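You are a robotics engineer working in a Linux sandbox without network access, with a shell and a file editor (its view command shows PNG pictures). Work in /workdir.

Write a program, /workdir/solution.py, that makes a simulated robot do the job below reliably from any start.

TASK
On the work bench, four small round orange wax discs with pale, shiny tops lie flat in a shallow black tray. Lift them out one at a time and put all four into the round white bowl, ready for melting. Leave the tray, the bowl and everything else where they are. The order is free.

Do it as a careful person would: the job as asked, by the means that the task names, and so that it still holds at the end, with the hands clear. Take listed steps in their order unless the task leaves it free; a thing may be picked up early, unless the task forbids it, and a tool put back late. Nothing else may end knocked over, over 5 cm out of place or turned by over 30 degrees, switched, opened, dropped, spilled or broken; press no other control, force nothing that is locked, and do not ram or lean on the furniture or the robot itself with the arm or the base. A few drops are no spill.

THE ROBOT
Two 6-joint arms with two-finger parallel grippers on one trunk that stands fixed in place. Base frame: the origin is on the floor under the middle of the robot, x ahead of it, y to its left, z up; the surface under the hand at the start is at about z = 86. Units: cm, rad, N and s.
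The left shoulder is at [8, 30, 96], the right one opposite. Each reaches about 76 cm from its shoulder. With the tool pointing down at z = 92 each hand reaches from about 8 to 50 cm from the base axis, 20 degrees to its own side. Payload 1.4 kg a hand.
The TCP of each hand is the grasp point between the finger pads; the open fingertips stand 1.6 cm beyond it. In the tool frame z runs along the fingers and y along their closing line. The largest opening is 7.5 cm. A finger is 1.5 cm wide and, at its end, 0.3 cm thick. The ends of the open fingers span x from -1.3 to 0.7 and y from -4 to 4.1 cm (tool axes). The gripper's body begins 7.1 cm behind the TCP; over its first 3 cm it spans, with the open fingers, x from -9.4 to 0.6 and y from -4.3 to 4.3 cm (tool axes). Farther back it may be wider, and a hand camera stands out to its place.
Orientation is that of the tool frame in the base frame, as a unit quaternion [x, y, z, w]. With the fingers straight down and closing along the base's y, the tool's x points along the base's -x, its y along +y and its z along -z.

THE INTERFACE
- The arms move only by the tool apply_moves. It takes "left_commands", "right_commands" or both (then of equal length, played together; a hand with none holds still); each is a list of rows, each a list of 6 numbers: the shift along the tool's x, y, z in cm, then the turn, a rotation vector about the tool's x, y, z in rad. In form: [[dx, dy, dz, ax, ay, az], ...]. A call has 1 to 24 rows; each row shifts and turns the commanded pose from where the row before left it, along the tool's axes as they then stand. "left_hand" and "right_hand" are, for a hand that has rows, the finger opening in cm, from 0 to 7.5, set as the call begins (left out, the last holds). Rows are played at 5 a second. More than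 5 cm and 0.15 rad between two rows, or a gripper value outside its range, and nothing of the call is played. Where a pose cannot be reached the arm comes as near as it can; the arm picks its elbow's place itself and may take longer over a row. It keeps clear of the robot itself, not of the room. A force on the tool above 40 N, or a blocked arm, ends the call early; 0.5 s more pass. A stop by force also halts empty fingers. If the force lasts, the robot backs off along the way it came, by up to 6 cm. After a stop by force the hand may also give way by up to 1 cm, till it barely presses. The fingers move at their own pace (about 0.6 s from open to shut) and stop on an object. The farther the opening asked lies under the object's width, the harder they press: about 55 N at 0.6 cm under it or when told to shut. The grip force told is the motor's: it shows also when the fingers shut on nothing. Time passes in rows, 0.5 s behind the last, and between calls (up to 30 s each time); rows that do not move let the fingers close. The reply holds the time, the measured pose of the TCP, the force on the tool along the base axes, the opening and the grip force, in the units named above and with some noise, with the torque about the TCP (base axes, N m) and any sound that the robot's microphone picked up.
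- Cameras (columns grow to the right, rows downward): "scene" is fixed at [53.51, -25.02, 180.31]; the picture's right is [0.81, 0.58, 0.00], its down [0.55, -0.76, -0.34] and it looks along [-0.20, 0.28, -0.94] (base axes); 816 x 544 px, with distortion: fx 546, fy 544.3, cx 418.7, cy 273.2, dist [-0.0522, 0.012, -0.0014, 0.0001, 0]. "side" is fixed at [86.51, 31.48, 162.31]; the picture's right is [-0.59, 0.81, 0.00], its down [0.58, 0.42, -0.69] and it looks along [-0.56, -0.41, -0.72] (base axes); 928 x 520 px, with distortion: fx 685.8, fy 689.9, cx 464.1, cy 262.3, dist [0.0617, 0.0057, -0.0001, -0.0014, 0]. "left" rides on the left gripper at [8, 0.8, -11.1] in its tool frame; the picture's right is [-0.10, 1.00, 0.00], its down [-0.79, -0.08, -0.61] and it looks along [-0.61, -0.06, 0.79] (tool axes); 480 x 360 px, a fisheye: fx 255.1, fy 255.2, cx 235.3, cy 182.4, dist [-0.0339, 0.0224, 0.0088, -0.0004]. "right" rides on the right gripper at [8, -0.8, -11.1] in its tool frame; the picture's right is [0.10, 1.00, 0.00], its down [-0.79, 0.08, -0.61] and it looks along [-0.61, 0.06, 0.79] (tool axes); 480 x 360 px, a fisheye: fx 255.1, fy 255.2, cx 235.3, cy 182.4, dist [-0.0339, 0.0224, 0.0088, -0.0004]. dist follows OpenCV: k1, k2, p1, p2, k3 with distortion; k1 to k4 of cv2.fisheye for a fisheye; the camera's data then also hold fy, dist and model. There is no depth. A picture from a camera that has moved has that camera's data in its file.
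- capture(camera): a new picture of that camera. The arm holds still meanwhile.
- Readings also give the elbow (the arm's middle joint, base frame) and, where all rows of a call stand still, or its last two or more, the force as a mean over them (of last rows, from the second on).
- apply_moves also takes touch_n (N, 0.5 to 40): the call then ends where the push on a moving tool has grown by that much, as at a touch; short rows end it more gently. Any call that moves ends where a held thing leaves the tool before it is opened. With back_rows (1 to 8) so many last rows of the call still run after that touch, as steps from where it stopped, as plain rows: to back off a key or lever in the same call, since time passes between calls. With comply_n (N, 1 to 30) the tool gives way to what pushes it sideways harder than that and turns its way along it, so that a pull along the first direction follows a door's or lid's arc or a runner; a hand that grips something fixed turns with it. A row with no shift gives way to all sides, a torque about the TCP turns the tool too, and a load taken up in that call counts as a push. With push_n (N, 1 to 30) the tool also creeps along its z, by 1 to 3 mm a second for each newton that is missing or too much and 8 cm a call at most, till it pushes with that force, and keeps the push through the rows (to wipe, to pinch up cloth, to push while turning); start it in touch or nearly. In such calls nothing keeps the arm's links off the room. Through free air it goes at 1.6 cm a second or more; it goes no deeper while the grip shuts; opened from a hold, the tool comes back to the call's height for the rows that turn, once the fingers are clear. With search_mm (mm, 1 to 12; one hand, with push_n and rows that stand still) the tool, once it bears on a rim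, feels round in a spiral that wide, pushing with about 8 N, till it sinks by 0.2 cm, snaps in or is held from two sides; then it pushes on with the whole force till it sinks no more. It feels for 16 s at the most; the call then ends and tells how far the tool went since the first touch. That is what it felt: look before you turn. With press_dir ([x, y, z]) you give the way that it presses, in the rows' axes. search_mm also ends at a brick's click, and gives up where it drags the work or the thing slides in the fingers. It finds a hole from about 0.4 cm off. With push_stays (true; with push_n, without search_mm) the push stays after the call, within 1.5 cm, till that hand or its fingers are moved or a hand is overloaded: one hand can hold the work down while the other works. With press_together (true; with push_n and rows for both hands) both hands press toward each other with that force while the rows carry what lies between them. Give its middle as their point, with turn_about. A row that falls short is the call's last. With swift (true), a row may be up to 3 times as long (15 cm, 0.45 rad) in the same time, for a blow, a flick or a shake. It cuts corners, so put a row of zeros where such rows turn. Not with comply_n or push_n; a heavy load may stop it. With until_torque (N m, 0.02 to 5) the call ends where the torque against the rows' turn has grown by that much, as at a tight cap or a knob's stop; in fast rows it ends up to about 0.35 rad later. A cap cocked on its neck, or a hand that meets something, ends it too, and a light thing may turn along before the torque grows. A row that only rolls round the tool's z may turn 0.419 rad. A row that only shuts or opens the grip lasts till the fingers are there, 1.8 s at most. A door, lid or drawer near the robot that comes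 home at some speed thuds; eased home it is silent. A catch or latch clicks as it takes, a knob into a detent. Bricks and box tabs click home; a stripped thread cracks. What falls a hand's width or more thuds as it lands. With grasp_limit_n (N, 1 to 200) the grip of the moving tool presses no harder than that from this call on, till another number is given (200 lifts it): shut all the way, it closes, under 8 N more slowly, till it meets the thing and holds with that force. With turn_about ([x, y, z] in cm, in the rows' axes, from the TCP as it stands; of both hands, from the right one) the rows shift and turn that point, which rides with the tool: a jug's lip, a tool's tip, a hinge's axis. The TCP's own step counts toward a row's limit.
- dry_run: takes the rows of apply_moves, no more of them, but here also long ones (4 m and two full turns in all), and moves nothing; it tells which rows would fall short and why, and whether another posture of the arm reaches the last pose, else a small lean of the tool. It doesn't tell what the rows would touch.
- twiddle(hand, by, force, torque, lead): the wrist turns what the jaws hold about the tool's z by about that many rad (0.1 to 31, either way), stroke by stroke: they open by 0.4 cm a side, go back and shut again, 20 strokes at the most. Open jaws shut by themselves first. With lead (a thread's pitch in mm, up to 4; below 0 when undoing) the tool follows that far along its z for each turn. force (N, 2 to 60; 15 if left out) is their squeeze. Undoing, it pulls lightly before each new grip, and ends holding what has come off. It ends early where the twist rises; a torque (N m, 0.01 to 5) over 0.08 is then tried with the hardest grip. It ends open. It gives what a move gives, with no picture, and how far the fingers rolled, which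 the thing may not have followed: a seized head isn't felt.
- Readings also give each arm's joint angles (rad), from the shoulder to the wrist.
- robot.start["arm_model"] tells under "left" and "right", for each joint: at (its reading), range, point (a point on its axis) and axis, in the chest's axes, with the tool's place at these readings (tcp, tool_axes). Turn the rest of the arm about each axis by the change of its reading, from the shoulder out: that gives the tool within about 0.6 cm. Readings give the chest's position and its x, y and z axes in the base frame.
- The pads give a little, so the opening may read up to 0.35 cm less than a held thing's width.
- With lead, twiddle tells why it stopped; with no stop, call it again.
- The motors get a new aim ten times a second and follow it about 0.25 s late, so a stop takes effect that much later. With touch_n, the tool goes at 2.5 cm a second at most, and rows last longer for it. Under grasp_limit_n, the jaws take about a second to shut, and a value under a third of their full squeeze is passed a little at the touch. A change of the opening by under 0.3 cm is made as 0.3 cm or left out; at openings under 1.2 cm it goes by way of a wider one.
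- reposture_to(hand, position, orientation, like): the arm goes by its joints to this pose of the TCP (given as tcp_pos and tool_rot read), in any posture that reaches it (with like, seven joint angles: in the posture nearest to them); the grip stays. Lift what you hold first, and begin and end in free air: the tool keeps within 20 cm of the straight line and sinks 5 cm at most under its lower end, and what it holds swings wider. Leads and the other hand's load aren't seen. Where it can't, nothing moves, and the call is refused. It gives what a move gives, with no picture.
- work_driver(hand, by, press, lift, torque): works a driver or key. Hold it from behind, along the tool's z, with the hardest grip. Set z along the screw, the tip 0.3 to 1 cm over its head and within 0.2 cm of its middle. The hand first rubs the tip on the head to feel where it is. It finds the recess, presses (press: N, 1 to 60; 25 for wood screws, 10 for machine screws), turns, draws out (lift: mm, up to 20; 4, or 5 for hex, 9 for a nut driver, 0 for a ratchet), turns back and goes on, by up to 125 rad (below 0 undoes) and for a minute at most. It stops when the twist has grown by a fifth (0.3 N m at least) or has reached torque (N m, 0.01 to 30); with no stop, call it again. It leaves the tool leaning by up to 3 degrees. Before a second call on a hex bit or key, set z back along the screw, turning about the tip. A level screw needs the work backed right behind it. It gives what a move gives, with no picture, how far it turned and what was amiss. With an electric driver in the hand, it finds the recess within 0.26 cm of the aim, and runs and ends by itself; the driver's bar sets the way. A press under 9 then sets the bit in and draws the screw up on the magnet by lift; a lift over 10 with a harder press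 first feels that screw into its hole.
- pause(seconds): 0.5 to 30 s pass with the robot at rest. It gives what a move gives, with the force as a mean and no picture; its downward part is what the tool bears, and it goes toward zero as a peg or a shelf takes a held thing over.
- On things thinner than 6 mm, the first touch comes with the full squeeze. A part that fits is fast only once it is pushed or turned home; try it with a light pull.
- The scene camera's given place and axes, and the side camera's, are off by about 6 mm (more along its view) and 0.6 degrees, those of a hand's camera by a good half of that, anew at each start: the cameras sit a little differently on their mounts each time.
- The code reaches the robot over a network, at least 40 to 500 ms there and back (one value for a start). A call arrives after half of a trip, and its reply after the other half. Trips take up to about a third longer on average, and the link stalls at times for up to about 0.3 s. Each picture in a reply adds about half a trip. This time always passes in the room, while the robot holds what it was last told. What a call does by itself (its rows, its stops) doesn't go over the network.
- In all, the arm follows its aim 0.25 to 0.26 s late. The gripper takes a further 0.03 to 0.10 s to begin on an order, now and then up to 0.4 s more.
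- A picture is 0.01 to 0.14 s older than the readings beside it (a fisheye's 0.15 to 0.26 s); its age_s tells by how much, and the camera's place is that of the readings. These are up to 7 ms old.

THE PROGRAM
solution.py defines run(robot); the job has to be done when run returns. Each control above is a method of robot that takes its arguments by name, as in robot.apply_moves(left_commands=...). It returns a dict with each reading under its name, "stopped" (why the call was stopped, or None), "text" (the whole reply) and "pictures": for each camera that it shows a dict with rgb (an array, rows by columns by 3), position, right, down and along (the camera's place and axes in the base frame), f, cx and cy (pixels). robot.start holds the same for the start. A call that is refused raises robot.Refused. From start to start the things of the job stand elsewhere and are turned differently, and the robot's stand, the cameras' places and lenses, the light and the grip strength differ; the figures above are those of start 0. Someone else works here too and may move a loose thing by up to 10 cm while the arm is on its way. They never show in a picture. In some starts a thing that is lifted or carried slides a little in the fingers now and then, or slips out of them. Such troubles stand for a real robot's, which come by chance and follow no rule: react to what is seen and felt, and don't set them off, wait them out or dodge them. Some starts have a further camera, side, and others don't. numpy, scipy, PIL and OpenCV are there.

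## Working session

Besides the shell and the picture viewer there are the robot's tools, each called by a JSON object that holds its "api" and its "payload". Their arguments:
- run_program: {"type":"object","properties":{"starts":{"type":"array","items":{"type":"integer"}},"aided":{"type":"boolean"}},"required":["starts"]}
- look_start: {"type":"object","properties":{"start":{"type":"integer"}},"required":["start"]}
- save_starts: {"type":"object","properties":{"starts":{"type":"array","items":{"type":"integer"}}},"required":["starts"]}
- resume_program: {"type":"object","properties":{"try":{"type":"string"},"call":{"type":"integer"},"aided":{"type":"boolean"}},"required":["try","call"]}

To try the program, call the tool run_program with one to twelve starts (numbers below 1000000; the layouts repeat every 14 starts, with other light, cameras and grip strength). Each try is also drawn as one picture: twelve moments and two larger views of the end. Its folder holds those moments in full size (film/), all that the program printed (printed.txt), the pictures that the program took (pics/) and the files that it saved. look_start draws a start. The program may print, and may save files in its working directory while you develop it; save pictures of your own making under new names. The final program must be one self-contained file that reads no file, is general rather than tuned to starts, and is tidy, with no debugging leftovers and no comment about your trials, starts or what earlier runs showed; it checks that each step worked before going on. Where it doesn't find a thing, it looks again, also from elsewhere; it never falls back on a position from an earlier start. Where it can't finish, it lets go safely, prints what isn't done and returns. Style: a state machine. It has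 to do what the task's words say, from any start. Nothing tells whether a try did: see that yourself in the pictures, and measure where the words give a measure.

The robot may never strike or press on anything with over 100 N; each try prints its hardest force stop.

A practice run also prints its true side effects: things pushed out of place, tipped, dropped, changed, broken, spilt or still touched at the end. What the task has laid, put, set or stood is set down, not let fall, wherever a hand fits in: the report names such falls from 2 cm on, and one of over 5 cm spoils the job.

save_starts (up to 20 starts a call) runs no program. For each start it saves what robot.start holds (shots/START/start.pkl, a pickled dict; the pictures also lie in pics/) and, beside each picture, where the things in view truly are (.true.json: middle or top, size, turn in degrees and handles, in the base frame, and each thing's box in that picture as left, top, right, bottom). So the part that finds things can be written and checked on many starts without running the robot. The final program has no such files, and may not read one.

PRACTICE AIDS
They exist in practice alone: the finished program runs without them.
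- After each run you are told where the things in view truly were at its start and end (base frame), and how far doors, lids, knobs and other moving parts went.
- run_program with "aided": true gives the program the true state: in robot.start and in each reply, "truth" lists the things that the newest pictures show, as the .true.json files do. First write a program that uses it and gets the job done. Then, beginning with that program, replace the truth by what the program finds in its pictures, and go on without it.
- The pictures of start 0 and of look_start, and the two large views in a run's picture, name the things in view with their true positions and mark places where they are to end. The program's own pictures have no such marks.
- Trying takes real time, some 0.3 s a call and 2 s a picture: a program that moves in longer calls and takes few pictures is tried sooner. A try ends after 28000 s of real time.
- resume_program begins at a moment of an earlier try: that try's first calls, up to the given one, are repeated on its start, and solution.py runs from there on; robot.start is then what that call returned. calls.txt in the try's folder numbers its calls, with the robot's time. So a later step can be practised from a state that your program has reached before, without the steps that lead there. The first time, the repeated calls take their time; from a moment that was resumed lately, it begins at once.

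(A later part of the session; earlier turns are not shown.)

{"api": "run_program", "payload": {"starts": [1,3,4,5,6,7,8,9,10,11,12,13], "aided": true}}

```text
start 1: the program ran to its end; ended at 344 s after 216 calls; force stops 0; side effects: none; picture: runs/011_start1/film.png
truly, at the start (base frame, cm): wax disc middle [50.0, -19.6, 87.2], turned 90.0 degrees; washing bowl middle [46.6, 15.7, 89.1], turned -121.0 degrees; wax disc middle [50.0, -9.6, 87.2], turned 90.0 degrees; wax disc middle [56.0, -19.6, 87.2], turned 90.0 degrees; wax disc middle [56.0, -9.6, 87.2], turned 90.0 degrees; makeup tray middle [53.0, -14.6, 87.0], turned 90.0 degrees; tablet drawer middle [57.5, -38.6, 72.8], slid to 0.0 (shut 0.0, open 33.0); cleaning cloth middle [50.7, 53.2, 86.3], its own corners [[60.0, 46.6, 86.3], [57.2, 62.1, 86.3], [41.7, 59.6, 86.3], [44.5, 44.1, 86.4]], 100% lying open; comb middle [69.0, 24.4, 86.2], turned -94.0 degrees; dental drawer middle [57.5, 8.5, 72.8], slid to 0.0 (shut 0.0, open 33.0); pill crusher middle [72.0, -35.5, 88.1], turned 0.0 degrees; pill crusher lever middle [72.0, -31.7, 95.6], turned to -75.0 degrees (shut -75.0, open 0.0); tablet middle [69.2, -47.3, 86.7], turned -90.0 degrees; water jug middle [72.0, 43.4, 92.3], turned 90.0 degrees; saline bottle middle [73.0, -19.0, 91.4], turned -90.0 degrees; battery drawer middle [57.5, 56.2, 72.8], slid to 0.0 (shut 0.0, open 33.0)
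truly, at the end (base frame, cm): wax disc middle [45.4, 13.5, 87.2], turned 104.0 degrees; washing bowl middle [46.6, 15.7, 89.1], turned -121.0 degrees; wax disc middle [48.8, 15.1, 87.2], turned 100.0 degrees; wax disc middle [43.5, 14.3, 88.3], turned 102.0 degrees; wax disc middle [44.7, 17.4, 87.2], turned 113.0 degrees; cleaning cloth middle [50.7, 53.2, 86.3], its own corners [[60.0, 46.6, 86.3], [57.2, 62.1, 86.3], [41.7, 59.6, 86.3], [44.5, 44.1, 86.4]], 100% lying open; makeup tray middle [53.3, -14.6, 87.0], turned 89.0 degrees; tablet drawer middle [57.5, -38.6, 72.8], slid to 0.0 (shut 0.0, open 33.0); second monday morning lid middle [46.1, -74.6, 88.1], turned to -0.0 degrees (shut 0.0, open 115.0); folded glasses middle [55.0, 71.0, 88.1], turned -100.0 degrees; tablet middle [69.2, -47.3, 86.7], turned -90.0 degrees; second tuesday morning lid middle [46.3, -77.4, 88.1], turned to -0.0 degrees (shut 0.0, open 115.0); water jug middle [72.0, 43.4, 92.3], turned 90.0 degrees; tablet middle [69.2, -50.5, 86.7], turned -90.0 degrees; pill crusher lever middle [72.0, -31.7, 95.6], turned to -75.0 degrees (shut -75.0, open 0.0); tablet middle [69.2, -53.7, 86.7], turned -90.0 degrees
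truly, parts that move: tablet drawer slides from 0 (shut) to 330 (open) mm: 0 at the start, 0 to 0 on the way, 0 at the end; dental drawer slides from 0 (shut) to 330 (open) mm: 0 at the start, 0 to 0 on the way, 0 at the end; pill crusher lever turns from -75 (shut) to 0 (open) degrees: -75 at the start, -75 to -75 on the way, -75 at the end; battery drawer slides from 0 (shut) to 330 (open) mm: 0 at the start, 0 to 0 on the way, 0 at the end; battery tester slider slides from 0 (shut) to 14 (open) mm: -0 at the start, -0 to -0 on the way, -0 at the end; second monday morning lid turns from 0 (shut) to 115 (open) degrees: -0 at the start, -0 to -0 on the way, -0 at the end; second tuesday morning lid turns from 0 (shut) to 115 (open) degrees: -0 at the start, -0 to -0 on the way, -0 at the end
Setback in approach: the disc is not where it was
Done: all discs are in the bowl.
attempts 9

start 3: the program ran to its end; ended at 340 s after 188 calls; force stops 0; side effects: none; picture: runs/011_start3/film.png
truly, at the start (base frame, cm): wax disc middle [46.3, -17.0, 87.2], turned 90.0 degrees; washing bowl middle [47.2, 24.0, 89.1], turned -177.0 degrees; wax disc middle [46.3, -7.0, 87.2], turned 90.0 degrees; wax disc middle [52.3, -17.0, 87.2], turned 90.0 degrees; wax disc middle [52.3, -7.0, 87.2], turned 90.0 degrees; makeup tray middle [49.3, -12.0, 87.0], turned 90.0 degrees; cleaning cloth middle [50.7, 48.2, 86.3], its own corners [[60.0, 41.6, 86.3], [57.2, 57.1, 86.3], [41.7, 54.6, 86.3], [44.5, 39.1, 86.4]], 100% lying open; tablet drawer middle [57.5, -43.6, 72.8], slid to 0.0 (shut 0.0, open 33.0); pill crusher lever middle [72.0, -36.7, 95.6], turned to -75.0 degrees (shut -75.0, open 0.0); pill crusher middle [72.0, -40.5, 88.1],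 turned 0.0 degrees; saline bottle middle [73.0, -24.0, 91.4], turned -90.0 degrees; saline bottle cap middle [73.0, -24.0, 96.3], turned -90.0 degrees; battery tester slider middle [69.0, -11.5, 88.9], slid to -0.0 (shut 0.0, open 1.4); comb middle [65.3, 27.0, 86.2], turned -94.0 degrees; battery tester middle [67.3, -8.0, 87.5], turned -90.0 degrees; tablet middle [69.2, -52.3, 86.7], turned -90.0 degrees
truly, at the end (base frame, cm): wax disc middle [46.8, 21.5, 87.2], turned 126.0 degrees; washing bowl middle [47.2, 24.0, 89.1], turned -177.0 degrees; wax disc middle [49.4, 24.3, 87.2], turned 126.0 degrees; wax disc middle [46.6, 26.3, 88.1], turned 143.0 degrees; wax disc middle [44.8, 24.7, 87.2], turned 128.0 degrees; cleaning cloth middle [50.7, 48.2, 86.3], its own corners [[60.0, 41.6, 86.3], [57.2, 57.1, 86.3], [41.7, 54.6, 86.3], [44.5, 39.1, 86.4]], 100% lying open; makeup tray middle [49.3, -11.8, 87.0], turned 89.0 degrees; folded glasses middle [55.0, 66.0, 88.1], turned -100.0 degrees; tablet drawer middle [57.5, -43.6, 72.8], slid to 0.0 (shut 0.0, open 33.0); water jug middle [68.3, 46.0, 92.3], turned 90.0 degrees; comb middle [65.3, 27.0, 86.2], turned -94.0 degrees; battery drawer middle [57.5, 51.2, 72.8], slid to 0.0 (shut 0.0, open 33.0); pill crusher lever middle [72.0, -36.7, 95.6], turned to -75.0 degrees (shut -75.0, open 0.0); pill crusher middle [72.0, -40.5, 88.1], turned 0.0 degrees; tablet middle [69.2, -55.5, 86.7], turned -90.0 degrees; second monday morning lid middle [46.1, -79.6, 88.1], turned to -0.0 degrees (shut 0.0, open 115.0)
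truly, parts that move: tablet drawer slides from 0 (shut) to 330 (open) mm: 0 at the start, 0 to 0 on the way, 0 at the end; pill crusher lever turns from -75 (shut) to 0 (open) degrees: -75 at the start, -75 to -75 on the way, -75 at the end; battery tester slider slides from 0 (shut) to 14 (open) mm: -0 at the start, -0 to -0 on the way, -0 at the end; battery drawer slides from 0 (shut) to 330 (open) mm: 0 at the start, 0 to 0 on the way, 0 at the end; dental drawer slides from 0 (shut) to 330 (open) mm: 0 at the start, 0 to 0 on the way, 0 at the end; second monday morning lid turns from 0 (shut) to 115 (open) degrees: -0 at the start, -0 to -0 on the way, -0 at the end
Setback in approach: the disc is not where it was
Done: all discs are in the bowl.
attempts 8

start 4: the program ran to its end; ended at 308 s after 182 calls; force stops 0; side effects: none; picture: runs/011_start4/film.png
truly, at the start (base frame, cm): wax disc middle [46.0, -17.0, 87.2], turned 90.0 degrees; washing bowl middle [49.6, 18.6, 89.1], turned -93.0 degrees; wax disc middle [46.0, -7.0, 87.2], turned 90.0 degrees; wax disc middle [52.0, -17.0, 87.2], turned 90.0 degrees; wax disc middle [52.0, -7.0, 87.2], turned 90.0 degrees; makeup tray middle [49.0, -12.0, 87.0], turned 90.0 degrees; tablet drawer middle [57.5, -43.6, 72.8], slid to 0.0 (shut 0.0, open 33.0); cleaning cloth middle [50.7, 48.2, 86.3], its own corners [[60.0, 41.6, 86.3], [57.2, 57.1, 86.3], [41.7, 54.6, 86.3], [44.5, 39.1, 86.4]], 100% lying open; pill crusher lever middle [72.0, -36.7, 95.6], turned to -75.0 degrees (shut -75.0, open 0.0); pill crusher middle [72.0, -40.5, 88.1], turned 0.0 degrees; saline bottle middle [73.0, -24.0, 91.4], turned -90.0 degrees; comb middle [65.0, 27.0, 86.2], turned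 -94.0 degrees; battery tester slider middle [68.7, -11.5, 88.9], slid to -0.0 (shut 0.0, open 1.4); saline bottle cap middle [73.0, -24.0, 96.3], turned -90.0 degrees; battery tester middle [67.0, -8.0, 87.5], turned -90.0 degrees; tablet middle [69.2, -52.3, 86.7], turned -90.0 degrees
truly, at the end (base frame, cm): wax disc middle [50.4, 21.0, 87.3], turned 134.0 degrees; washing bowl middle [49.6, 18.6, 89.1], turned -93.0 degrees; wax disc middle [51.9, 17.6, 87.2], turned 120.0 degrees; wax disc middle [48.8, 16.0, 87.7], turned 134.0 degrees; wax disc middle [47.2, 19.2, 87.2], turned 121.0 degrees; cleaning cloth middle [50.7, 48.2, 86.3], its own corners [[60.0, 41.6, 86.3], [57.2, 57.1, 86.3], [41.7, 54.6, 86.3], [44.5, 39.1, 86.4]], 100% lying open; makeup tray middle [49.2, -12.1, 87.0], turned 90.0 degrees; folded glasses middle [55.0, 66.0, 88.1], turned -100.0 degrees; tablet drawer middle [57.5, -43.6, 72.8], slid to 0.0 (shut 0.0, open 33.0); water jug middle [68.0, 46.0, 92.3], turned 90.0 degrees; comb middle [65.0, 27.0, 86.2], turned -94.0 degrees; pill crusher lever middle [72.0, -36.7, 95.6], turned to -75.0 degrees (shut -75.0, open 0.0); pill crusher middle [72.0, -40.5, 88.1], turned 0.0 degrees; second monday morning lid middle [46.1, -79.6, 88.1], turned to -0.0 degrees (shut 0.0, open 115.0)
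truly, parts that move: tablet drawer slides from 0 (shut) to 330 (open) mm: 0 at the start, 0 to 0 on the way, 0 at the end; pill crusher lever turns from -75 (shut) to 0 (open) degrees: -75 at the start, -75 to -75 on the way, -75 at the end; battery tester slider slides from 0 (shut) to 14 (open) mm: -0 at the start, -0 to -0 on the way, -0 at the end; battery drawer slides from 0 (shut) to 330 (open) mm: 0 at the start, 0 to 0 on the way, 0 at the end; dental drawer slides from 0 (shut) to 330 (open) mm: 0 at the start, 0 to 0 on the way, 0 at the end; second monday morning lid turns from 0 (shut) to 115 (open) degrees: -0 at the start, -0 to -0 on the way, -0 at the end
Done: all discs are in the bowl.
attempts 7

start 5: the program ran to its end; ended at 241 s after 143 calls; force stops 0; side effects: none; picture: runs/011_start5/film.png
truly, at the start (base frame, cm): wax disc middle [45.2, -12.0, 87.2], turned 90.0 degrees; washing bowl middle [50.2, 22.7, 89.1], turned -84.0 degrees; wax disc middle [45.2, -2.0, 87.2], turned 90.0 degrees; wax disc middle [51.2, -12.0, 87.2], turned 90.0 degrees; wax disc middle [51.2, -2.0, 87.2], turned 90.0 degrees; makeup tray middle [48.2, -7.0, 87.0], turned 90.0 degrees; tablet drawer middle [57.5, -38.6, 72.8], slid to 0.0 (shut 0.0, open 33.0); cleaning cloth middle [50.7, 53.2, 86.3], its own corners [[60.0, 46.6, 86.3], [57.2, 62.1, 86.3], [41.7, 59.6, 86.3], [44.5, 44.1, 86.4]], 100% lying open; pill crusher middle [72.0, -35.5, 88.1], turned 0.0 degrees; pill crusher lever middle [72.0, -31.7, 95.6], turned to -75.0 degrees (shut -75.0, open 0.0); comb middle [64.2, 32.0, 86.2], turned -94.0 degrees; tablet middle [69.2, -47.3, 86.7], turned -90.0 degrees; saline bottle middle [73.0, -19.0, 91.4], turned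 -90.0 degrees; tablet middle [69.2, -50.5, 86.7], turned -90.0 degrees; saline bottle cap middle [73.0, -19.0, 96.3], turned -90.0 degrees; battery tester slider middle [67.9, -6.5, 88.9], slid to -0.0 (shut 0.0, open 1.4)
truly, at the end (base frame, cm): wax disc middle [49.3, 20.3, 87.2], turned 115.0 degrees; washing bowl middle [50.2, 22.7, 89.1], turned -84.0 degrees; wax disc middle [52.6, 22.2, 87.2], turned 121.0 degrees; wax disc middle [51.0, 25.4, 87.8], turned 140.0 degrees; wax disc middle [47.9, 23.9, 87.2], turned 116.0 degrees; cleaning cloth middle [50.7, 53.2, 86.3], its own corners [[60.0, 46.6, 86.3], [57.2, 62.1, 86.3], [41.7, 59.6, 86.3], [44.5, 44.1, 86.4]], 100% lying open; comb middle [64.2, 32.0, 86.2], turned -94.0 degrees; tablet drawer middle [57.5, -38.6, 72.8], slid to 0.0 (shut 0.0, open 33.0); water jug middle [67.2, 51.0, 92.3], turned 90.0 degrees; second monday morning lid middle [46.1, -74.6, 88.1], turned to -0.0 degrees (shut 0.0, open 115.0); makeup tray middle [48.4, -6.9, 87.0], turned 90.0 degrees; folded glasses middle [55.0, 71.0, 88.1], turned -100.0 degrees; battery drawer middle [57.5, 56.2, 72.8], slid to 0.0 (shut 0.0, open 33.0); tablet middle [69.2, -47.3, 86.7], turned -90.0 degrees; second tuesday morning lid middle [46.3, -77.4, 88.1], turned to -0.0 degrees (shut 0.0, open 115.0); tablet middle [69.2, -50.5, 86.7], turned -90.0 degrees
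truly, parts that move: tablet drawer slides from 0 (shut) to 330 (open) mm: 0 at the start, 0 to 0 on the way, 0 at the end; pill crusher lever turns from -75 (shut) to 0 (open) degrees: -75 at the start, -75 to -75 on the way, -75 at the end; battery tester slider slides from 0 (shut) to 14 (open) mm: -0 at the start, -0 to -0 on the way, -0 at the end; battery drawer slides from 0 (shut) to 330 (open) mm: 0 at the start, 0 to 0 on the way, 0 at the end; dental drawer slides from 0 (shut) to 330 (open) mm: 0 at the start, 0 to 0 on the way, 0 at the end; second monday morning lid turns from 0 (shut) to 115 (open) degrees: -0 at the start, -0 to -0 on the way, -0 at the end; second tuesday morning lid turns from 0 (shut) to 115 (open) degrees: -0 at the start, -0 to -0 on the way, -0 at the end
Done: all discs are in the bowl.
attempts 5

start 6: the program ran to its end; ended at 333 s after 206 calls; force stops 0; side effects: none; picture: runs/011_start6/film.png
truly, at the start (base frame, cm): wax disc middle [50.0, -18.5, 87.2], turned 90.0 degrees; washing bowl middle [51.1, 13.4, 89.1], turned -18.0 degrees; wax disc middle [50.0, -8.5, 87.2], turned 90.0 degrees; wax disc middle [56.0, -18.5, 87.2], turned 90.0 degrees; wax disc middle [56.0, -8.5, 87.2], turned 90.0 degrees; makeup tray middle [53.0, -13.5, 87.0], turned 90.0 degrees; tablet drawer middle [57.5, -38.6, 72.8], slid to 0.0 (shut 0.0, open 33.0); cleaning cloth middle [50.7, 53.2, 86.3], its own corners [[60.0, 46.6, 86.3], [57.2, 62.1, 86.3], [41.7, 59.6, 86.3], [44.5, 44.1, 86.4]], 100% lying open; comb middle [69.0, 25.5, 86.2], turned -94.0 degrees; dental drawer middle [57.5, 8.5, 72.8], slid to 0.0 (shut 0.0, open 33.0); pill crusher middle [72.0, -35.5, 88.1], turned 0.0 degrees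; pill crusher lever middle [72.0, -31.7, 95.6], turned to -75.0 degrees (shut -75.0, open 0.0); tablet middle [69.2, -47.3, 86.7], turned -90.0 degrees; saline bottle middle [73.0, -19.0, 91.4], turned -90.0 degrees; water jug middle [72.0, 44.5, 92.3], turned 90.0 degrees; battery drawer middle [57.5, 56.2, 72.8], slid to 0.0 (shut 0.0, open 33.0)
truly, at the end (base frame, cm): wax disc middle [49.8, 11.4, 87.2], turned 102.0 degrees; washing bowl middle [51.1, 13.5, 89.1], turned -19.0 degrees; wax disc middle [53.4, 12.7, 87.2], turned 113.0 degrees; wax disc middle [51.4, 16.3, 88.1], turned 129.0 degrees; wax disc middle [49.3, 15.2, 87.2], turned 122.0 degrees; cleaning cloth middle [50.7, 53.2, 86.3], its own corners [[60.0, 46.6, 86.3], [57.2, 62.1, 86.3], [41.7, 59.6, 86.3], [44.5, 44.1, 86.4]], 100% lying open; makeup tray middle [53.1, -13.5, 87.0], turned 90.0 degrees; tablet drawer middle [57.5, -38.6, 72.8], slid to 0.0 (shut 0.0, open 33.0); second monday morning lid middle [46.1, -74.6, 88.1], turned to -0.0 degrees (shut 0.0, open 115.0); folded glasses middle [55.0, 71.0, 88.1], turned -100.0 degrees; tablet middle [69.2, -47.3, 86.7], turned -90.0 degrees; second tuesday morning lid middle [46.3, -77.4, 88.1], turned to -0.0 degrees (shut 0.0, open 115.0); water jug middle [72.0, 44.5, 92.3], turned 90.0 degrees; pill crusher lever middle [72.0, -31.7, 95.6], turned to -75.0 degrees (shut -75.0, open 0.0); comb middle [69.0, 25.5, 86.2], turned -94.0 degrees; pill crusher middle [72.0, -35.5, 88.1], turned 0.0 degrees
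truly, parts that move: tablet drawer slides from 0 (shut) to 330 (open) mm: 0 at the start, 0 to 0 on the way, 0 at the end; dental drawer slides from 0 (shut) to 330 (open) mm: 0 at the start, 0 to 0 on the way, 0 at the end; pill crusher lever turns from -75 (shut) to 0 (open) degrees: -75 at the start, -75 to -75 on the way, -75 at the end; battery drawer slides from 0 (shut) to 330 (open) mm: 0 at the start, 0 to 0 on the way, 0 at the end; battery tester slider slides from 0 (shut) to 14 (open) mm: -0 at the start, -0 to -0 on the way, -0 at the end; second monday morning lid turns from 0 (shut) to 115 (open) degrees: -0 at the start, -0 to -0 on the way, -0 at the end; second tuesday morning lid turns from 0 (shut) to 115 (open) degrees: -0 at the start, -0 to -0 on the way, -0 at the end
Done: all discs are in the bowl.
attempts 8

start 7: the program ran to its end; ended at 344 s after 187 calls; force stops 0; side effects: none; picture: runs/011_start7/film.png
truly, at the start (base frame, cm): wax disc middle [50.0, -17.4, 87.2], turned 90.0 degrees; washing bowl middle [48.9, 22.8, 89.1], turned -79.0 degrees; wax disc middle [50.0, -7.4, 87.2], turned 90.0 degrees; wax disc middle [56.0, -17.4, 87.2], turned 90.0 degrees; wax disc middle [56.0, -7.4, 87.2], turned 90.0 degrees; makeup tray middle [53.0, -12.4, 87.0], turned 90.0 degrees; tablet drawer middle [57.5, -38.6, 72.8], slid to 0.0 (shut 0.0, open 33.0); cleaning cloth middle [50.7, 53.2, 86.3], its own corners [[60.0, 46.6, 86.3], [57.2, 62.1, 86.3], [41.7, 59.6, 86.3], [44.5, 44.1, 86.4]], 100% lying open; pill crusher middle [72.0, -35.5, 88.1], turned 0.0 degrees; pill crusher lever middle [72.0, -31.7, 95.6], turned to -75.0 degrees (shut -75.0, open 0.0); tablet middle [69.2, -47.3, 86.7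], turned -90.0 degrees; saline bottle middle [73.0, -19.0, 91.4], turned -90.0 degrees; saline bottle cap middle [73.0, -19.0, 96.3], turned -90.0 degrees; tablet middle [69.2, -50.5, 86.7], turned -90.0 degrees; dental drawer middle [57.5, 8.5, 72.8], slid to 0.0 (shut 0.0, open 33.0); tablet middle [72.8, -47.3, 86.7], turned -90.0 degrees
truly, at the end (base frame, cm): wax disc middle [48.1, 20.4, 87.2], turned 124.0 degrees; washing bowl middle [48.9, 22.8, 89.1], turned -79.0 degrees; wax disc middle [51.3, 23.0, 87.2], turned 119.0 degrees; wax disc middle [48.6, 25.3, 88.1], turned 130.0 degrees; wax disc middle [46.7, 24.0, 87.2], turned 122.0 degrees; cleaning cloth middle [50.7, 53.2, 86.3], its own corners [[60.0, 46.6, 86.3], [57.2, 62.1, 86.3], [41.7, 59.6, 86.3], [44.5, 44.1, 86.4]], 100% lying open; tablet drawer middle [57.5, -38.6, 72.8], slid to 0.0 (shut 0.0, open 33.0); makeup tray middle [53.3, -12.5, 87.0], turned 89.0 degrees; second monday morning lid middle [46.1, -74.6, 88.1], turned to -0.0 degrees (shut 0.0, open 115.0); folded glasses middle [55.0, 71.0, 88.1], turned -100.0 degrees; battery drawer middle [57.5, 56.2, 72.8], slid to 0.0 (shut 0.0, open 33.0); tablet middle [69.2, -47.3, 86.7], turned -90.0 degrees; second tuesday morning lid middle [46.3, -77.4, 88.1], turned to -0.0 degrees (shut 0.0, open 115.0); tablet middle [69.2, -50.5, 86.7], turned -90.0 degrees; comb middle [69.0, 26.6, 86.2], turned -94.0 degrees; water jug middle [72.0, 45.6, 92.3], turned 90.0 degrees
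truly, parts that move: tablet drawer slides from 0 (shut) to 330 (open) mm: 0 at the start, 0 to 0 on the way, 0 at the end; pill crusher lever turns from -75 (shut) to 0 (open) degrees: -75 at the start, -75 to -75 on the way, -75 at the end; dental drawer slides from 0 (shut) to 330 (open) mm: 0 at the start, 0 to 0 on the way, 0 at the end; battery tester slider slides from 0 (shut) to 14 (open) mm: -0 at the start, -0 to -0 on the way, -0 at the end; second monday morning lid turns from 0 (shut) to 115 (open) degrees: -0 at the start, -0 to -0 on the way, -0 at the end; battery drawer slides from 0 (shut) to 330 (open) mm: 0 at the start, 0 to 0 on the way, 0 at the end; second tuesday morning lid turns from 0 (shut) to 115 (open) degrees: -0 at the start, -0 to -0 on the way, -0 at the end
Done: all discs are in the bowl.
attempts 7

start 8: the program ran to its end; ended at 343 s after 213 calls; force stops 0; side effects: none; picture: runs/011_start8/film.png
truly, at the start (base frame, cm): wax disc middle [50.0, -18.3, 87.2], turned 90.0 degrees; washing bowl middle [53.6, 19.6, 89.1], turned -104.0 degrees; wax disc middle [50.0, -8.3, 87.2], turned 90.0 degrees; wax disc middle [56.0, -18.3, 87.2], turned 90.0 degrees; wax disc middle [56.0, -8.3, 87.2], turned 90.0 degrees; makeup tray middle [53.0, -13.3, 87.0], turned 90.0 degrees; tablet drawer middle [57.5, -38.6, 72.8], slid to 0.0 (shut 0.0, open 33.0); cleaning cloth middle [50.7, 53.2, 86.3], its own corners [[60.0, 46.6, 86.3], [57.2, 62.1, 86.3], [41.7, 59.6, 86.3], [44.5, 44.1, 86.4]], 100% lying open; comb middle [69.0, 25.7, 86.2], turned -94.0 degrees; dental drawer middle [57.5, 8.5, 72.8], slid to 0.0 (shut 0.0, open 33.0); pill crusher middle [72.0, -35.5, 88.1], turned 0.0 degrees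; pill crusher lever middle [72.0, -31.7, 95.6], turned to -75.0 degrees (shut -75.0, open 0.0); tablet middle [69.2, -47.3, 86.7], turned -90.0 degrees; saline bottle middle [73.0, -19.0, 91.4], turned -90.0 degrees; battery drawer middle [57.5, 56.2, 72.8], slid to 0.0 (shut 0.0, open 33.0); water jug middle [72.0, 44.7, 92.3], turned 90.0 degrees
truly, at the end (base frame, cm): wax disc middle [47.0, 9.6, 87.2], turned 109.0 degrees; washing bowl middle [48.5, 11.6, 89.1], turned -103.0 degrees; wax disc middle [50.7, 10.5, 87.2], turned 109.0 degrees; wax disc middle [49.0, 13.9, 88.0], turned 121.0 degrees; wax disc middle [46.6, 13.4, 87.2], turned 107.0 degrees; cleaning cloth middle [50.7, 53.2, 86.3], its own corners [[60.0, 46.6, 86.3], [57.2, 62.1, 86.3], [41.7, 59.6, 86.3], [44.5, 44.1, 86.4]], 100% lying open; makeup tray middle [53.1, -13.4, 87.0], turned 90.0 degrees; tablet drawer middle [57.5, -38.6, 72.8], slid to 0.0 (shut 0.0, open 33.0); second monday morning lid middle [46.1, -74.6, 88.1], turned to -0.0 degrees (shut 0.0, open 115.0); folded glasses middle [55.0, 71.0, 88.1], turned -100.0 degrees; battery drawer middle [57.5, 56.2, 72.8], slid to 0.0 (shut 0.0, open 33.0); tablet middle [69.2, -47.3, 86.7], turned -90.0 degrees; second tuesday morning lid middle [46.3, -77.4, 88.1], turned to -0.0 degrees (shut 0.0, open 115.0); tablet middle [69.2, -50.5, 86.7], turned -90.0 degrees; water jug middle [72.0, 44.7, 92.3], turned 90.0 degrees; pill crusher lever middle [72.0, -31.7, 95.6], turned to -75.0 degrees (shut -75.0, open 0.0)
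truly, parts that move: tablet drawer slides from 0 (shut) to 330 (open) mm: 0 at the start, 0 to 0 on the way, 0 at the end; dental drawer slides from 0 (shut) to 330 (open) mm: 0 at the start, 0 to 0 on the way, 0 at the end; pill crusher lever turns from -75 (shut) to 0 (open) degrees: -75 at the start, -75 to -75 on the way, -75 at the end; battery drawer slides from 0 (shut) to 330 (open) mm: 0 at the start, 0 to 0 on the way, 0 at the end; battery tester slider slides from 0 (shut) to 14 (open) mm: -0 at the start, -0 to -0 on the way, -0 at the end; second monday morning lid turns from 0 (shut) to 115 (open) degrees: -0 at the start, -0 to -0 on the way, -0 at the end; second tuesday morning lid turns from 0 (shut) to 115 (open) degrees: -0 at the start, -0 to -0 on the way, -0 at the end
Done: all discs are in the bowl.
attempts 8

start 9: the program ran to its end; ended at 329 s after 166 calls; force stops 0; side effects: none; picture: runs/011_start9/film.png
truly, at the start (base frame, cm): wax disc middle [45.0, -17.7, 87.2], turned 90.0 degrees; washing bowl middle [47.5, 17.7, 89.1], turned 148.0 degrees; wax disc middle [45.0, -7.7, 87.2], turned 90.0 degrees; wax disc middle [51.0, -17.7, 87.2], turned 90.0 degrees; wax disc middle [51.0, -7.7, 87.2], turned 90.0 degrees; makeup tray middle [48.0, -12.7, 87.0], turned 90.0 degrees; cleaning cloth middle [45.7, 53.2, 86.3], its own corners [[55.0, 46.6, 86.3], [52.2, 62.1, 86.3], [36.7, 59.6, 86.3], [39.5, 44.1, 86.4]], 100% lying open; tablet drawer middle [52.5, -38.6, 72.8], slid to 0.0 (shut 0.0, open 33.0); comb middle [64.0, 26.3, 86.2], turned -94.0 degrees; dental drawer middle [52.5, 8.5, 72.8], slid to 0.0 (shut 0.0, open 33.0); pill crusher middle [67.0, -35.5, 88.1], turned 0.0 degrees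; pill crusher lever middle [67.0, -31.7, 95.6], turned to -75.0 degrees (shut -75.0, open 0.0); battery drawer middle [52.5, 56.2, 72.8], slid to 0.0 (shut 0.0, open 33.0); tablet middle [64.2, -47.3, 86.7], turned -90.0 degrees; saline bottle middle [68.0, -19.0, 91.4], turned -90.0 degrees; tablet middle [64.2, -50.5, 86.7], turned -90.0 degrees
truly, at the end (base frame, cm): wax disc middle [47.0, 20.5, 87.9], turned 133.0 degrees; washing bowl middle [47.5, 17.7, 89.1], turned 148.0 degrees; wax disc middle [50.0, 17.8, 87.2], turned 119.0 degrees; wax disc middle [47.3, 15.2, 87.2], turned 121.0 degrees; wax disc middle [45.1, 18.3, 87.2], turned 113.0 degrees; cleaning cloth middle [45.7, 53.2, 86.3], its own corners [[55.0, 46.6, 86.3], [52.2, 62.1, 86.3], [36.7, 59.6, 86.3], [39.5, 44.1, 86.4]], 100% lying open; tablet drawer middle [52.5, -38.6, 72.8], slid to 0.0 (shut 0.0, open 33.0); makeup tray middle [48.0, -13.0, 87.0], turned 90.0 degrees; tablet middle [64.2, -47.3, 86.7], turned -90.0 degrees; second monday morning lid middle [41.1, -74.6, 88.1], turned to -0.0 degrees (shut 0.0, open 115.0); folded glasses middle [50.0, 71.0, 88.1], turned -100.0 degrees; tablet middle [64.2, -50.5, 86.7], turned -90.0 degrees; water jug middle [67.0, 45.3, 92.3], turned 90.0 degrees; battery drawer middle [52.5, 56.2, 72.8], slid to 0.0 (shut 0.0, open 33.0); pill crusher lever middle [67.0, -31.7, 95.6], turned to -75.0 degrees (shut -75.0, open 0.0); tablet middle [64.2, -53.7, 86.7], turned -90.0 degrees
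truly, parts that move: tablet drawer slides from 0 (shut) to 330 (open) mm: 0 at the start, 0 to 0 on the way, 0 at the end; dental drawer slides from 0 (shut) to 330 (open) mm: 0 at the start, 0 to 0 on the way, 0 at the end; pill crusher lever turns from -75 (shut) to 0 (open) degrees: -75 at the start, -75 to -75 on the way, -75 at the end; battery drawer slides from 0 (shut) to 330 (open) mm: 0 at the start, 0 to 0 on the way, 0 at the end; battery tester slider slides from 0 (shut) to 14 (open) mm: -0 at the start, -0 to -0 on the way, -0 at the end; second monday morning lid turns from 0 (shut) to 115 (open) degrees: -0 at the start, -0 to -0 on the way, -0 at the end
Setback in approach: the disc is not where it was
Done: all discs are in the bowl.
attempts 7

start 10: the program ran to its end; ended at 232 s after 135 calls; force stops 0; side effects: none; picture: runs/011_start10/film.png
truly, at the start (base frame, cm): wax disc middle [40.5, -12.0, 87.2], turned 90.0 degrees; washing bowl middle [44.4, 31.0, 89.1], turned 33.0 degrees; wax disc middle [40.5, -2.0, 87.2], turned 90.0 degrees; wax disc middle [46.5, -12.0, 87.2], turned 90.0 degrees; wax disc middle [46.5, -2.0, 87.2], turned 90.0 degrees; tablet drawer middle [52.5, -38.6, 72.8], slid to 0.0 (shut 0.0, open 33.0); makeup tray middle [43.5, -7.0, 87.0], turned 90.0 degrees; pill crusher middle [67.0, -35.5, 88.1], turned 0.0 degrees; cleaning cloth middle [45.7, 53.2, 86.3], its own corners [[55.0, 46.6, 86.3], [52.2, 62.1, 86.3], [36.7, 59.6, 86.3], [39.5, 44.1, 86.4]], 100% lying open; pill crusher lever middle [67.0, -31.7, 95.6], turned to -75.0 degrees (shut -75.0, open 0.0); comb middle [59.5, 32.0, 86.2], turned -94.0 degrees; tablet middle [64.2, -47.3, 86.7], turned -90.0 degrees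; saline bottle middle [68.0, -19.0, 91.4], turned -90.0 degrees; saline bottle cap middle [68.0, -19.0, 96.3], turned -90.0 degrees; tablet middle [64.2, -50.5, 86.7], turned -90.0 degrees; tablet middle [67.8, -47.3, 86.7], turned -90.0 degrees
truly, at the end (base frame, cm): wax disc middle [44.1, 28.5, 87.9], turned 142.0 degrees; washing bowl middle [44.5, 31.0, 89.1], turned 35.0 degrees; wax disc middle [46.6, 31.5, 87.2], turned 136.0 degrees; wax disc middle [45.1, 33.6, 88.0], turned 169.0 degrees; wax disc middle [42.1, 30.5, 87.2], turned 130.0 degrees; cleaning cloth middle [45.7, 53.2, 86.3], its own corners [[55.0, 46.6, 86.3], [52.2, 62.1, 86.3], [36.7, 59.6, 86.3], [39.5, 44.1, 86.4]], 100% lying open; comb middle [59.5, 32.0, 86.2], turned -94.0 degrees; tablet drawer middle [52.5, -38.6, 72.8], slid to 0.0 (shut 0.0, open 33.0); water jug middle [62.5, 51.0, 92.3], turned 90.0 degrees; tablet middle [64.2, -47.3, 86.7], turned -90.0 degrees; makeup tray middle [43.6, -6.9, 87.0], turned 90.0 degrees; tablet middle [64.2, -50.5, 86.7], turned -90.0 degrees; pill crusher lever middle [67.0, -31.7, 95.6], turned to -75.0 degrees (shut -75.0, open 0.0); folded glasses middle [50.0, 71.0, 88.1], turned -100.0 degrees; battery drawer middle [52.5, 56.2, 72.8], slid to 0.0 (shut 0.0, open 33.0); second monday morning lid middle [41.1, -74.6, 88.1], turned to -0.0 degrees (shut 0.0, open 115.0)
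truly, parts that move: tablet drawer slides from 0 (shut) to 330 (open) mm: 0 at the start, 0 to 0 on the way, 0 at the end; pill crusher lever turns from -75 (shut) to 0 (open) degrees: -75 at the start, -75 to -75 on the way, -75 at the end; battery tester slider slides from 0 (shut) to 14 (open) mm: -0 at the start, -0 to -0 on the way, -0 at the end; battery drawer slides from 0 (shut) to 330 (open) mm: 0 at the start, 0 to 0 on the way, 0 at the end; second monday morning lid turns from 0 (shut) to 115 (open) degrees: -0 at the start, -0 to -0 on the way, -0 at the end; dental drawer slides from 0 (shut) to 330 (open) mm: 0 at the start, 0 to 0 on the way, 0 at the end
Done: all discs are in the bowl.
attempts 5

start 11: the program ran to its end; ended at 328 s after 164 calls; force stops 0; side effects: none; picture: runs/011_start11/film.png
truly, at the start (base frame, cm): wax disc middle [45.0, -17.4, 87.2], turned 90.0 degrees; washing bowl middle [49.1, 23.9, 89.1], turned 43.0 degrees; wax disc middle [45.0, -7.4, 87.2], turned 90.0 degrees; wax disc middle [51.0, -17.4, 87.2], turned 90.0 degrees; wax disc middle [51.0, -7.4, 87.2], turned 90.0 degrees; makeup tray middle [48.0, -12.4, 87.0], turned 90.0 degrees; cleaning cloth middle [45.7, 53.2, 86.3], its own corners [[55.0, 46.6, 86.3], [52.2, 62.1, 86.3], [36.7, 59.6, 86.3], [39.5, 44.1, 86.4]], 100% lying open; tablet drawer middle [52.5, -38.6, 72.8], slid to 0.0 (shut 0.0, open 33.0); comb middle [64.0, 26.6, 86.2], turned -94.0 degrees; dental drawer middle [52.5, 8.5, 72.8], slid to 0.0 (shut 0.0, open 33.0); pill crusher middle [67.0, -35.5, 88.1], turned 0.0 degrees; pill crusher lever middle [67.0, -31.7, 95.6], turned to -75.0 degrees (shut -75.0, open 0.0); battery drawer middle [52.5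, 56.2, 72.8], slid to 0.0 (shut 0.0, open 33.0); tablet middle [64.2, -47.3, 86.7], turned -90.0 degrees; saline bottle middle [68.0, -19.0, 91.4], turned -90.0 degrees; tablet middle [64.2, -50.5, 86.7], turned -90.0 degrees
truly, at the end (base frame, cm): wax disc middle [49.8, 26.5, 87.4], turned 149.0 degrees; washing bowl middle [49.1, 24.0, 89.1], turned 43.0 degrees; wax disc middle [51.5, 23.2, 87.2], turned 126.0 degrees; wax disc middle [48.3, 21.4, 87.4], turned 141.0 degrees; wax disc middle [46.6, 24.7, 87.2], turned 112.0 degrees; cleaning cloth middle [45.7, 53.2, 86.3], its own corners [[55.0, 46.6, 86.3], [52.2, 62.1, 86.3], [36.7, 59.6, 86.3], [39.5, 44.1, 86.4]], 100% lying open; tablet drawer middle [52.5, -38.6, 72.8], slid to 0.0 (shut 0.0, open 33.0); makeup tray middle [48.1, -12.3, 87.0], turned 90.0 degrees; tablet middle [64.2, -47.3, 86.7], turned -90.0 degrees; second monday morning lid middle [41.1, -74.6, 88.1], turned to -0.0 degrees (shut 0.0, open 115.0); water jug middle [67.0, 45.6, 92.3], turned 90.0 degrees; tablet middle [64.2, -50.5, 86.7], turned -90.0 degrees; pill crusher lever middle [67.0, -31.7, 95.6], turned to -75.0 degrees (shut -75.0, open 0.0); battery drawer middle [52.5, 56.2, 72.8], slid to 0.0 (shut 0.0, open 33.0); comb middle [64.0, 26.6, 86.2], turned -94.0 degrees; tablet middle [64.2, -53.7, 86.7], turned -90.0 degrees
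truly, parts that move: tablet drawer slides from 0 (shut) to 330 (open) mm: 0 at the start, 0 to 0 on the way, 0 at the end; dental drawer slides from 0 (shut) to 330 (open) mm: 0 at the start, 0 to 0 on the way, 0 at the end; pill crusher lever turns from -75 (shut) to 0 (open) degrees: -75 at the start, -75 to -75 on the way, -75 at the end; battery drawer slides from 0 (shut) to 330 (open) mm: 0 at the start, 0 to 0 on the way, 0 at the end; second monday morning lid turns from 0 (shut) to 115 (open) degrees: -0 at the start, -0 to -0 on the way, -0 at the end; battery tester slider slides from 0 (shut) to 14 (open) mm: -0 at the start, -0 to -0 on the way, -0 at the end
Setback in approach: the disc is not where it was
Done: all discs are in the bowl.
attempts 7

start 12: the program ran to its end; ended at 424 s after 250 calls; force stops 0; side effects: none; picture: runs/011_start12/film.png
truly, at the start (base frame, cm): wax disc middle [55.0, -17.2, 87.2], turned 90.0 degrees; washing bowl middle [55.5, 21.0, 89.1], turned 155.0 degrees; wax disc middle [55.0, -7.2, 87.2], turned 90.0 degrees; wax disc middle [61.0, -17.2, 87.2], turned 90.0 degrees; wax disc middle [61.0, -7.2, 87.2], turned 90.0 degrees; makeup tray middle [58.0, -12.2, 87.0], turned 90.0 degrees; cleaning cloth middle [55.7, 53.2, 86.3], its own corners [[65.0, 46.6, 86.3], [62.2, 62.1, 86.3], [46.7, 59.6, 86.3], [49.5, 44.1, 86.4]], 100% lying open; tablet drawer middle [62.5, -38.6, 72.8], slid to 0.0 (shut 0.0, open 33.0); comb middle [74.0, 26.8, 86.2], turned -94.0 degrees; dental drawer middle [62.5, 8.5, 72.8], slid to 0.0 (shut 0.0, open 33.0); pill crusher middle [77.0, -35.5, 88.1], turned 0.0 degrees; battery drawer middle [62.5, 56.2, 72.8], slid to 0.0 (shut 0.0, open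 33.0); pill crusher lever middle [77.0, -31.7, 95.6], turned to -75.0 degrees (shut -75.0, open 0.0); tablet middle [74.2, -47.3, 86.7], turned -90.0 degrees; saline bottle middle [78.0, -19.0, 91.4], turned -90.0 degrees; tablet middle [74.2, -50.5, 86.7], turned -90.0 degrees
truly, at the end (base frame, cm): wax disc middle [59.4, 26.5, 87.2], turned 131.0 degrees; washing bowl middle [59.9, 28.9, 89.1], turned 155.0 degrees; wax disc middle [62.2, 29.1, 87.2], turned 130.0 degrees; wax disc middle [59.6, 31.5, 88.0], turned 141.0 degrees; wax disc middle [57.6, 30.0, 87.2], turned 135.0 degrees; cleaning cloth middle [55.7, 53.2, 86.3], its own corners [[65.0, 46.6, 86.3], [62.2, 62.1, 86.3], [46.7, 59.6, 86.3], [49.5, 44.1, 86.4]], 100% lying open; second monday morning lid middle [51.1, -74.6, 88.1], turned to -0.0 degrees (shut 0.0, open 115.0); tablet drawer middle [62.5, -38.6, 72.8], slid to 0.0 (shut 0.0, open 33.0); makeup tray middle [58.3, -12.4, 87.0], turned 90.0 degrees; second tuesday morning lid middle [51.3, -77.4, 88.1], turned to -0.0 degrees (shut 0.0, open 115.0); folded glasses middle [60.0, 71.0, 88.1], turned -100.0 degrees
truly, parts that move: tablet drawer slides from 0 (shut) to 330 (open) mm: 0 at the start, 0 to 0 on the way, 0 at the end; dental drawer slides from 0 (shut) to 330 (open) mm: 0 at the start, 0 to 0 on the way, 0 at the end; battery drawer slides from 0 (shut) to 330 (open) mm: 0 at the start, 0 to 0 on the way, 0 at the end; pill crusher lever turns from -75 (shut) to 0 (open) degrees: -75 at the start, -75 to -75 on the way, -75 at the end; battery tester slider slides from 0 (shut) to 14 (open) mm: -0 at the start, -0 to -0 on the way, -0 at the end; second monday morning lid turns from 0 (shut) to 115 (open) degrees: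 -0 at the start, -0 to -0 on the way, -0 at the end; second tuesday morning lid turns from 0 (shut) to 115 (open) degrees: -0 at the start, -0 to -0 on the way, -0 at the end; sanitiser box start button slides from 0 (shut) to 3 (open) mm: -0 at the start, -0 to -0 on the way, -0 at the end
Setback in grip: stopped in row 1 (left hand): the held thing left the tool; the commanded pose is now the measured one
Done: all discs are in the bowl.
attempts 10

start 13: the program ran to its end; ended at 229 s after 138 calls; force stops 0; side effects: none; picture: runs/011_start13/film.png
truly, at the start (base frame, cm): wax disc middle [41.0, -12.0, 87.2], turned 90.0 degrees; washing bowl middle [45.5, 21.3, 89.1], turned -82.0 degrees; wax disc middle [41.0, -2.0, 87.2], turned 90.0 degrees; wax disc middle [47.0, -12.0, 87.2], turned 90.0 degrees; wax disc middle [47.0, -2.0, 87.2], turned 90.0 degrees; tablet drawer middle [52.5, -38.6, 72.8], slid to 0.0 (shut 0.0, open 33.0); makeup tray middle [44.0, -7.0, 87.0], turned 90.0 degrees; pill crusher middle [67.0, -35.5, 88.1], turned 0.0 degrees; cleaning cloth middle [45.7, 53.2, 86.3], its own corners [[55.0, 46.6, 86.3], [52.2, 62.1, 86.3], [36.7, 59.6, 86.3], [39.5, 44.1, 86.4]], 100% lying open; pill crusher lever middle [67.0, -31.7, 95.6], turned to -75.0 degrees (shut -75.0, open 0.0); comb middle [60.0, 32.0, 86.2], turned -94.0 degrees; tablet middle [64.2, -47.3, 86.7], turned -90.0 degrees; saline bottle middle [68.0, -19.0, 91.4], turned -90.0 degrees; saline bottle cap middle [68.0, -19.0, 96.3], turned -90.0 degrees; tablet middle [64.2, -50.5, 86.7], turned -90.0 degrees; tablet middle [67.8, -47.3, 86.7], turned -90.0 degrees
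truly, at the end (base frame, cm): wax disc middle [46.4, 23.7, 87.2], turned 146.0 degrees; washing bowl middle [45.5, 21.3, 89.1], turned -82.0 degrees; wax disc middle [47.7, 20.2, 87.2], turned 117.0 degrees; wax disc middle [46.7, 23.3, 88.8], turned 137.0 degrees; wax disc middle [43.1, 22.0, 87.2], turned 111.0 degrees; cleaning cloth middle [45.7, 53.2, 86.3], its own corners [[55.0, 46.6, 86.3], [52.2, 62.1, 86.3], [36.7, 59.6, 86.3], [39.5, 44.1, 86.4]], 100% lying open; comb middle [60.0, 32.0, 86.2], turned -94.0 degrees; tablet drawer middle [52.5, -38.6, 72.8], slid to 0.0 (shut 0.0, open 33.0); water jug middle [63.0, 51.0, 92.3], turned 90.0 degrees; tablet middle [64.2, -47.3, 86.7], turned -90.0 degrees; makeup tray middle [44.1, -7.0, 87.0], turned 90.0 degrees; folded glasses middle [50.0, 71.0, 88.1], turned -100.0 degrees; battery drawer middle [52.5, 56.2, 72.8], slid to 0.0 (shut 0.0, open 33.0); tablet middle [64.2, -50.5, 86.7], turned -90.0 degrees; pill crusher lever middle [67.0, -31.7, 95.6], turned to -75.0 degrees (shut -75.0, open 0.0); second monday morning lid middle [41.1, -74.6, 88.1], turned to -0.0 degrees (shut 0.0, open 115.0)
truly, parts that move: tablet drawer slides from 0 (shut) to 330 (open) mm: 0 at the start, 0 to 0 on the way, 0 at the end; pill crusher lever turns from -75 (shut) to 0 (open) degrees: -75 at the start, -75 to -75 on the way, -75 at the end; battery drawer slides from 0 (shut) to 330 (open) mm: 0 at the start, 0 to 0 on the way, 0 at the end; second monday morning lid turns from 0 (shut) to 115 (open) degrees: -0 at the start, -0 to -0 on the way, -0 at the end; battery tester slider slides from 0 (shut) to 14 (open) mm: -0 at the start, -0 to -0 on the way, -0 at the end; dental drawer slides from 0 (shut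) to 330 (open) mm: 0 at the start, 0 to 0 on the way, 0 at the end
Done: all discs are in the bowl.
attempts 5
```

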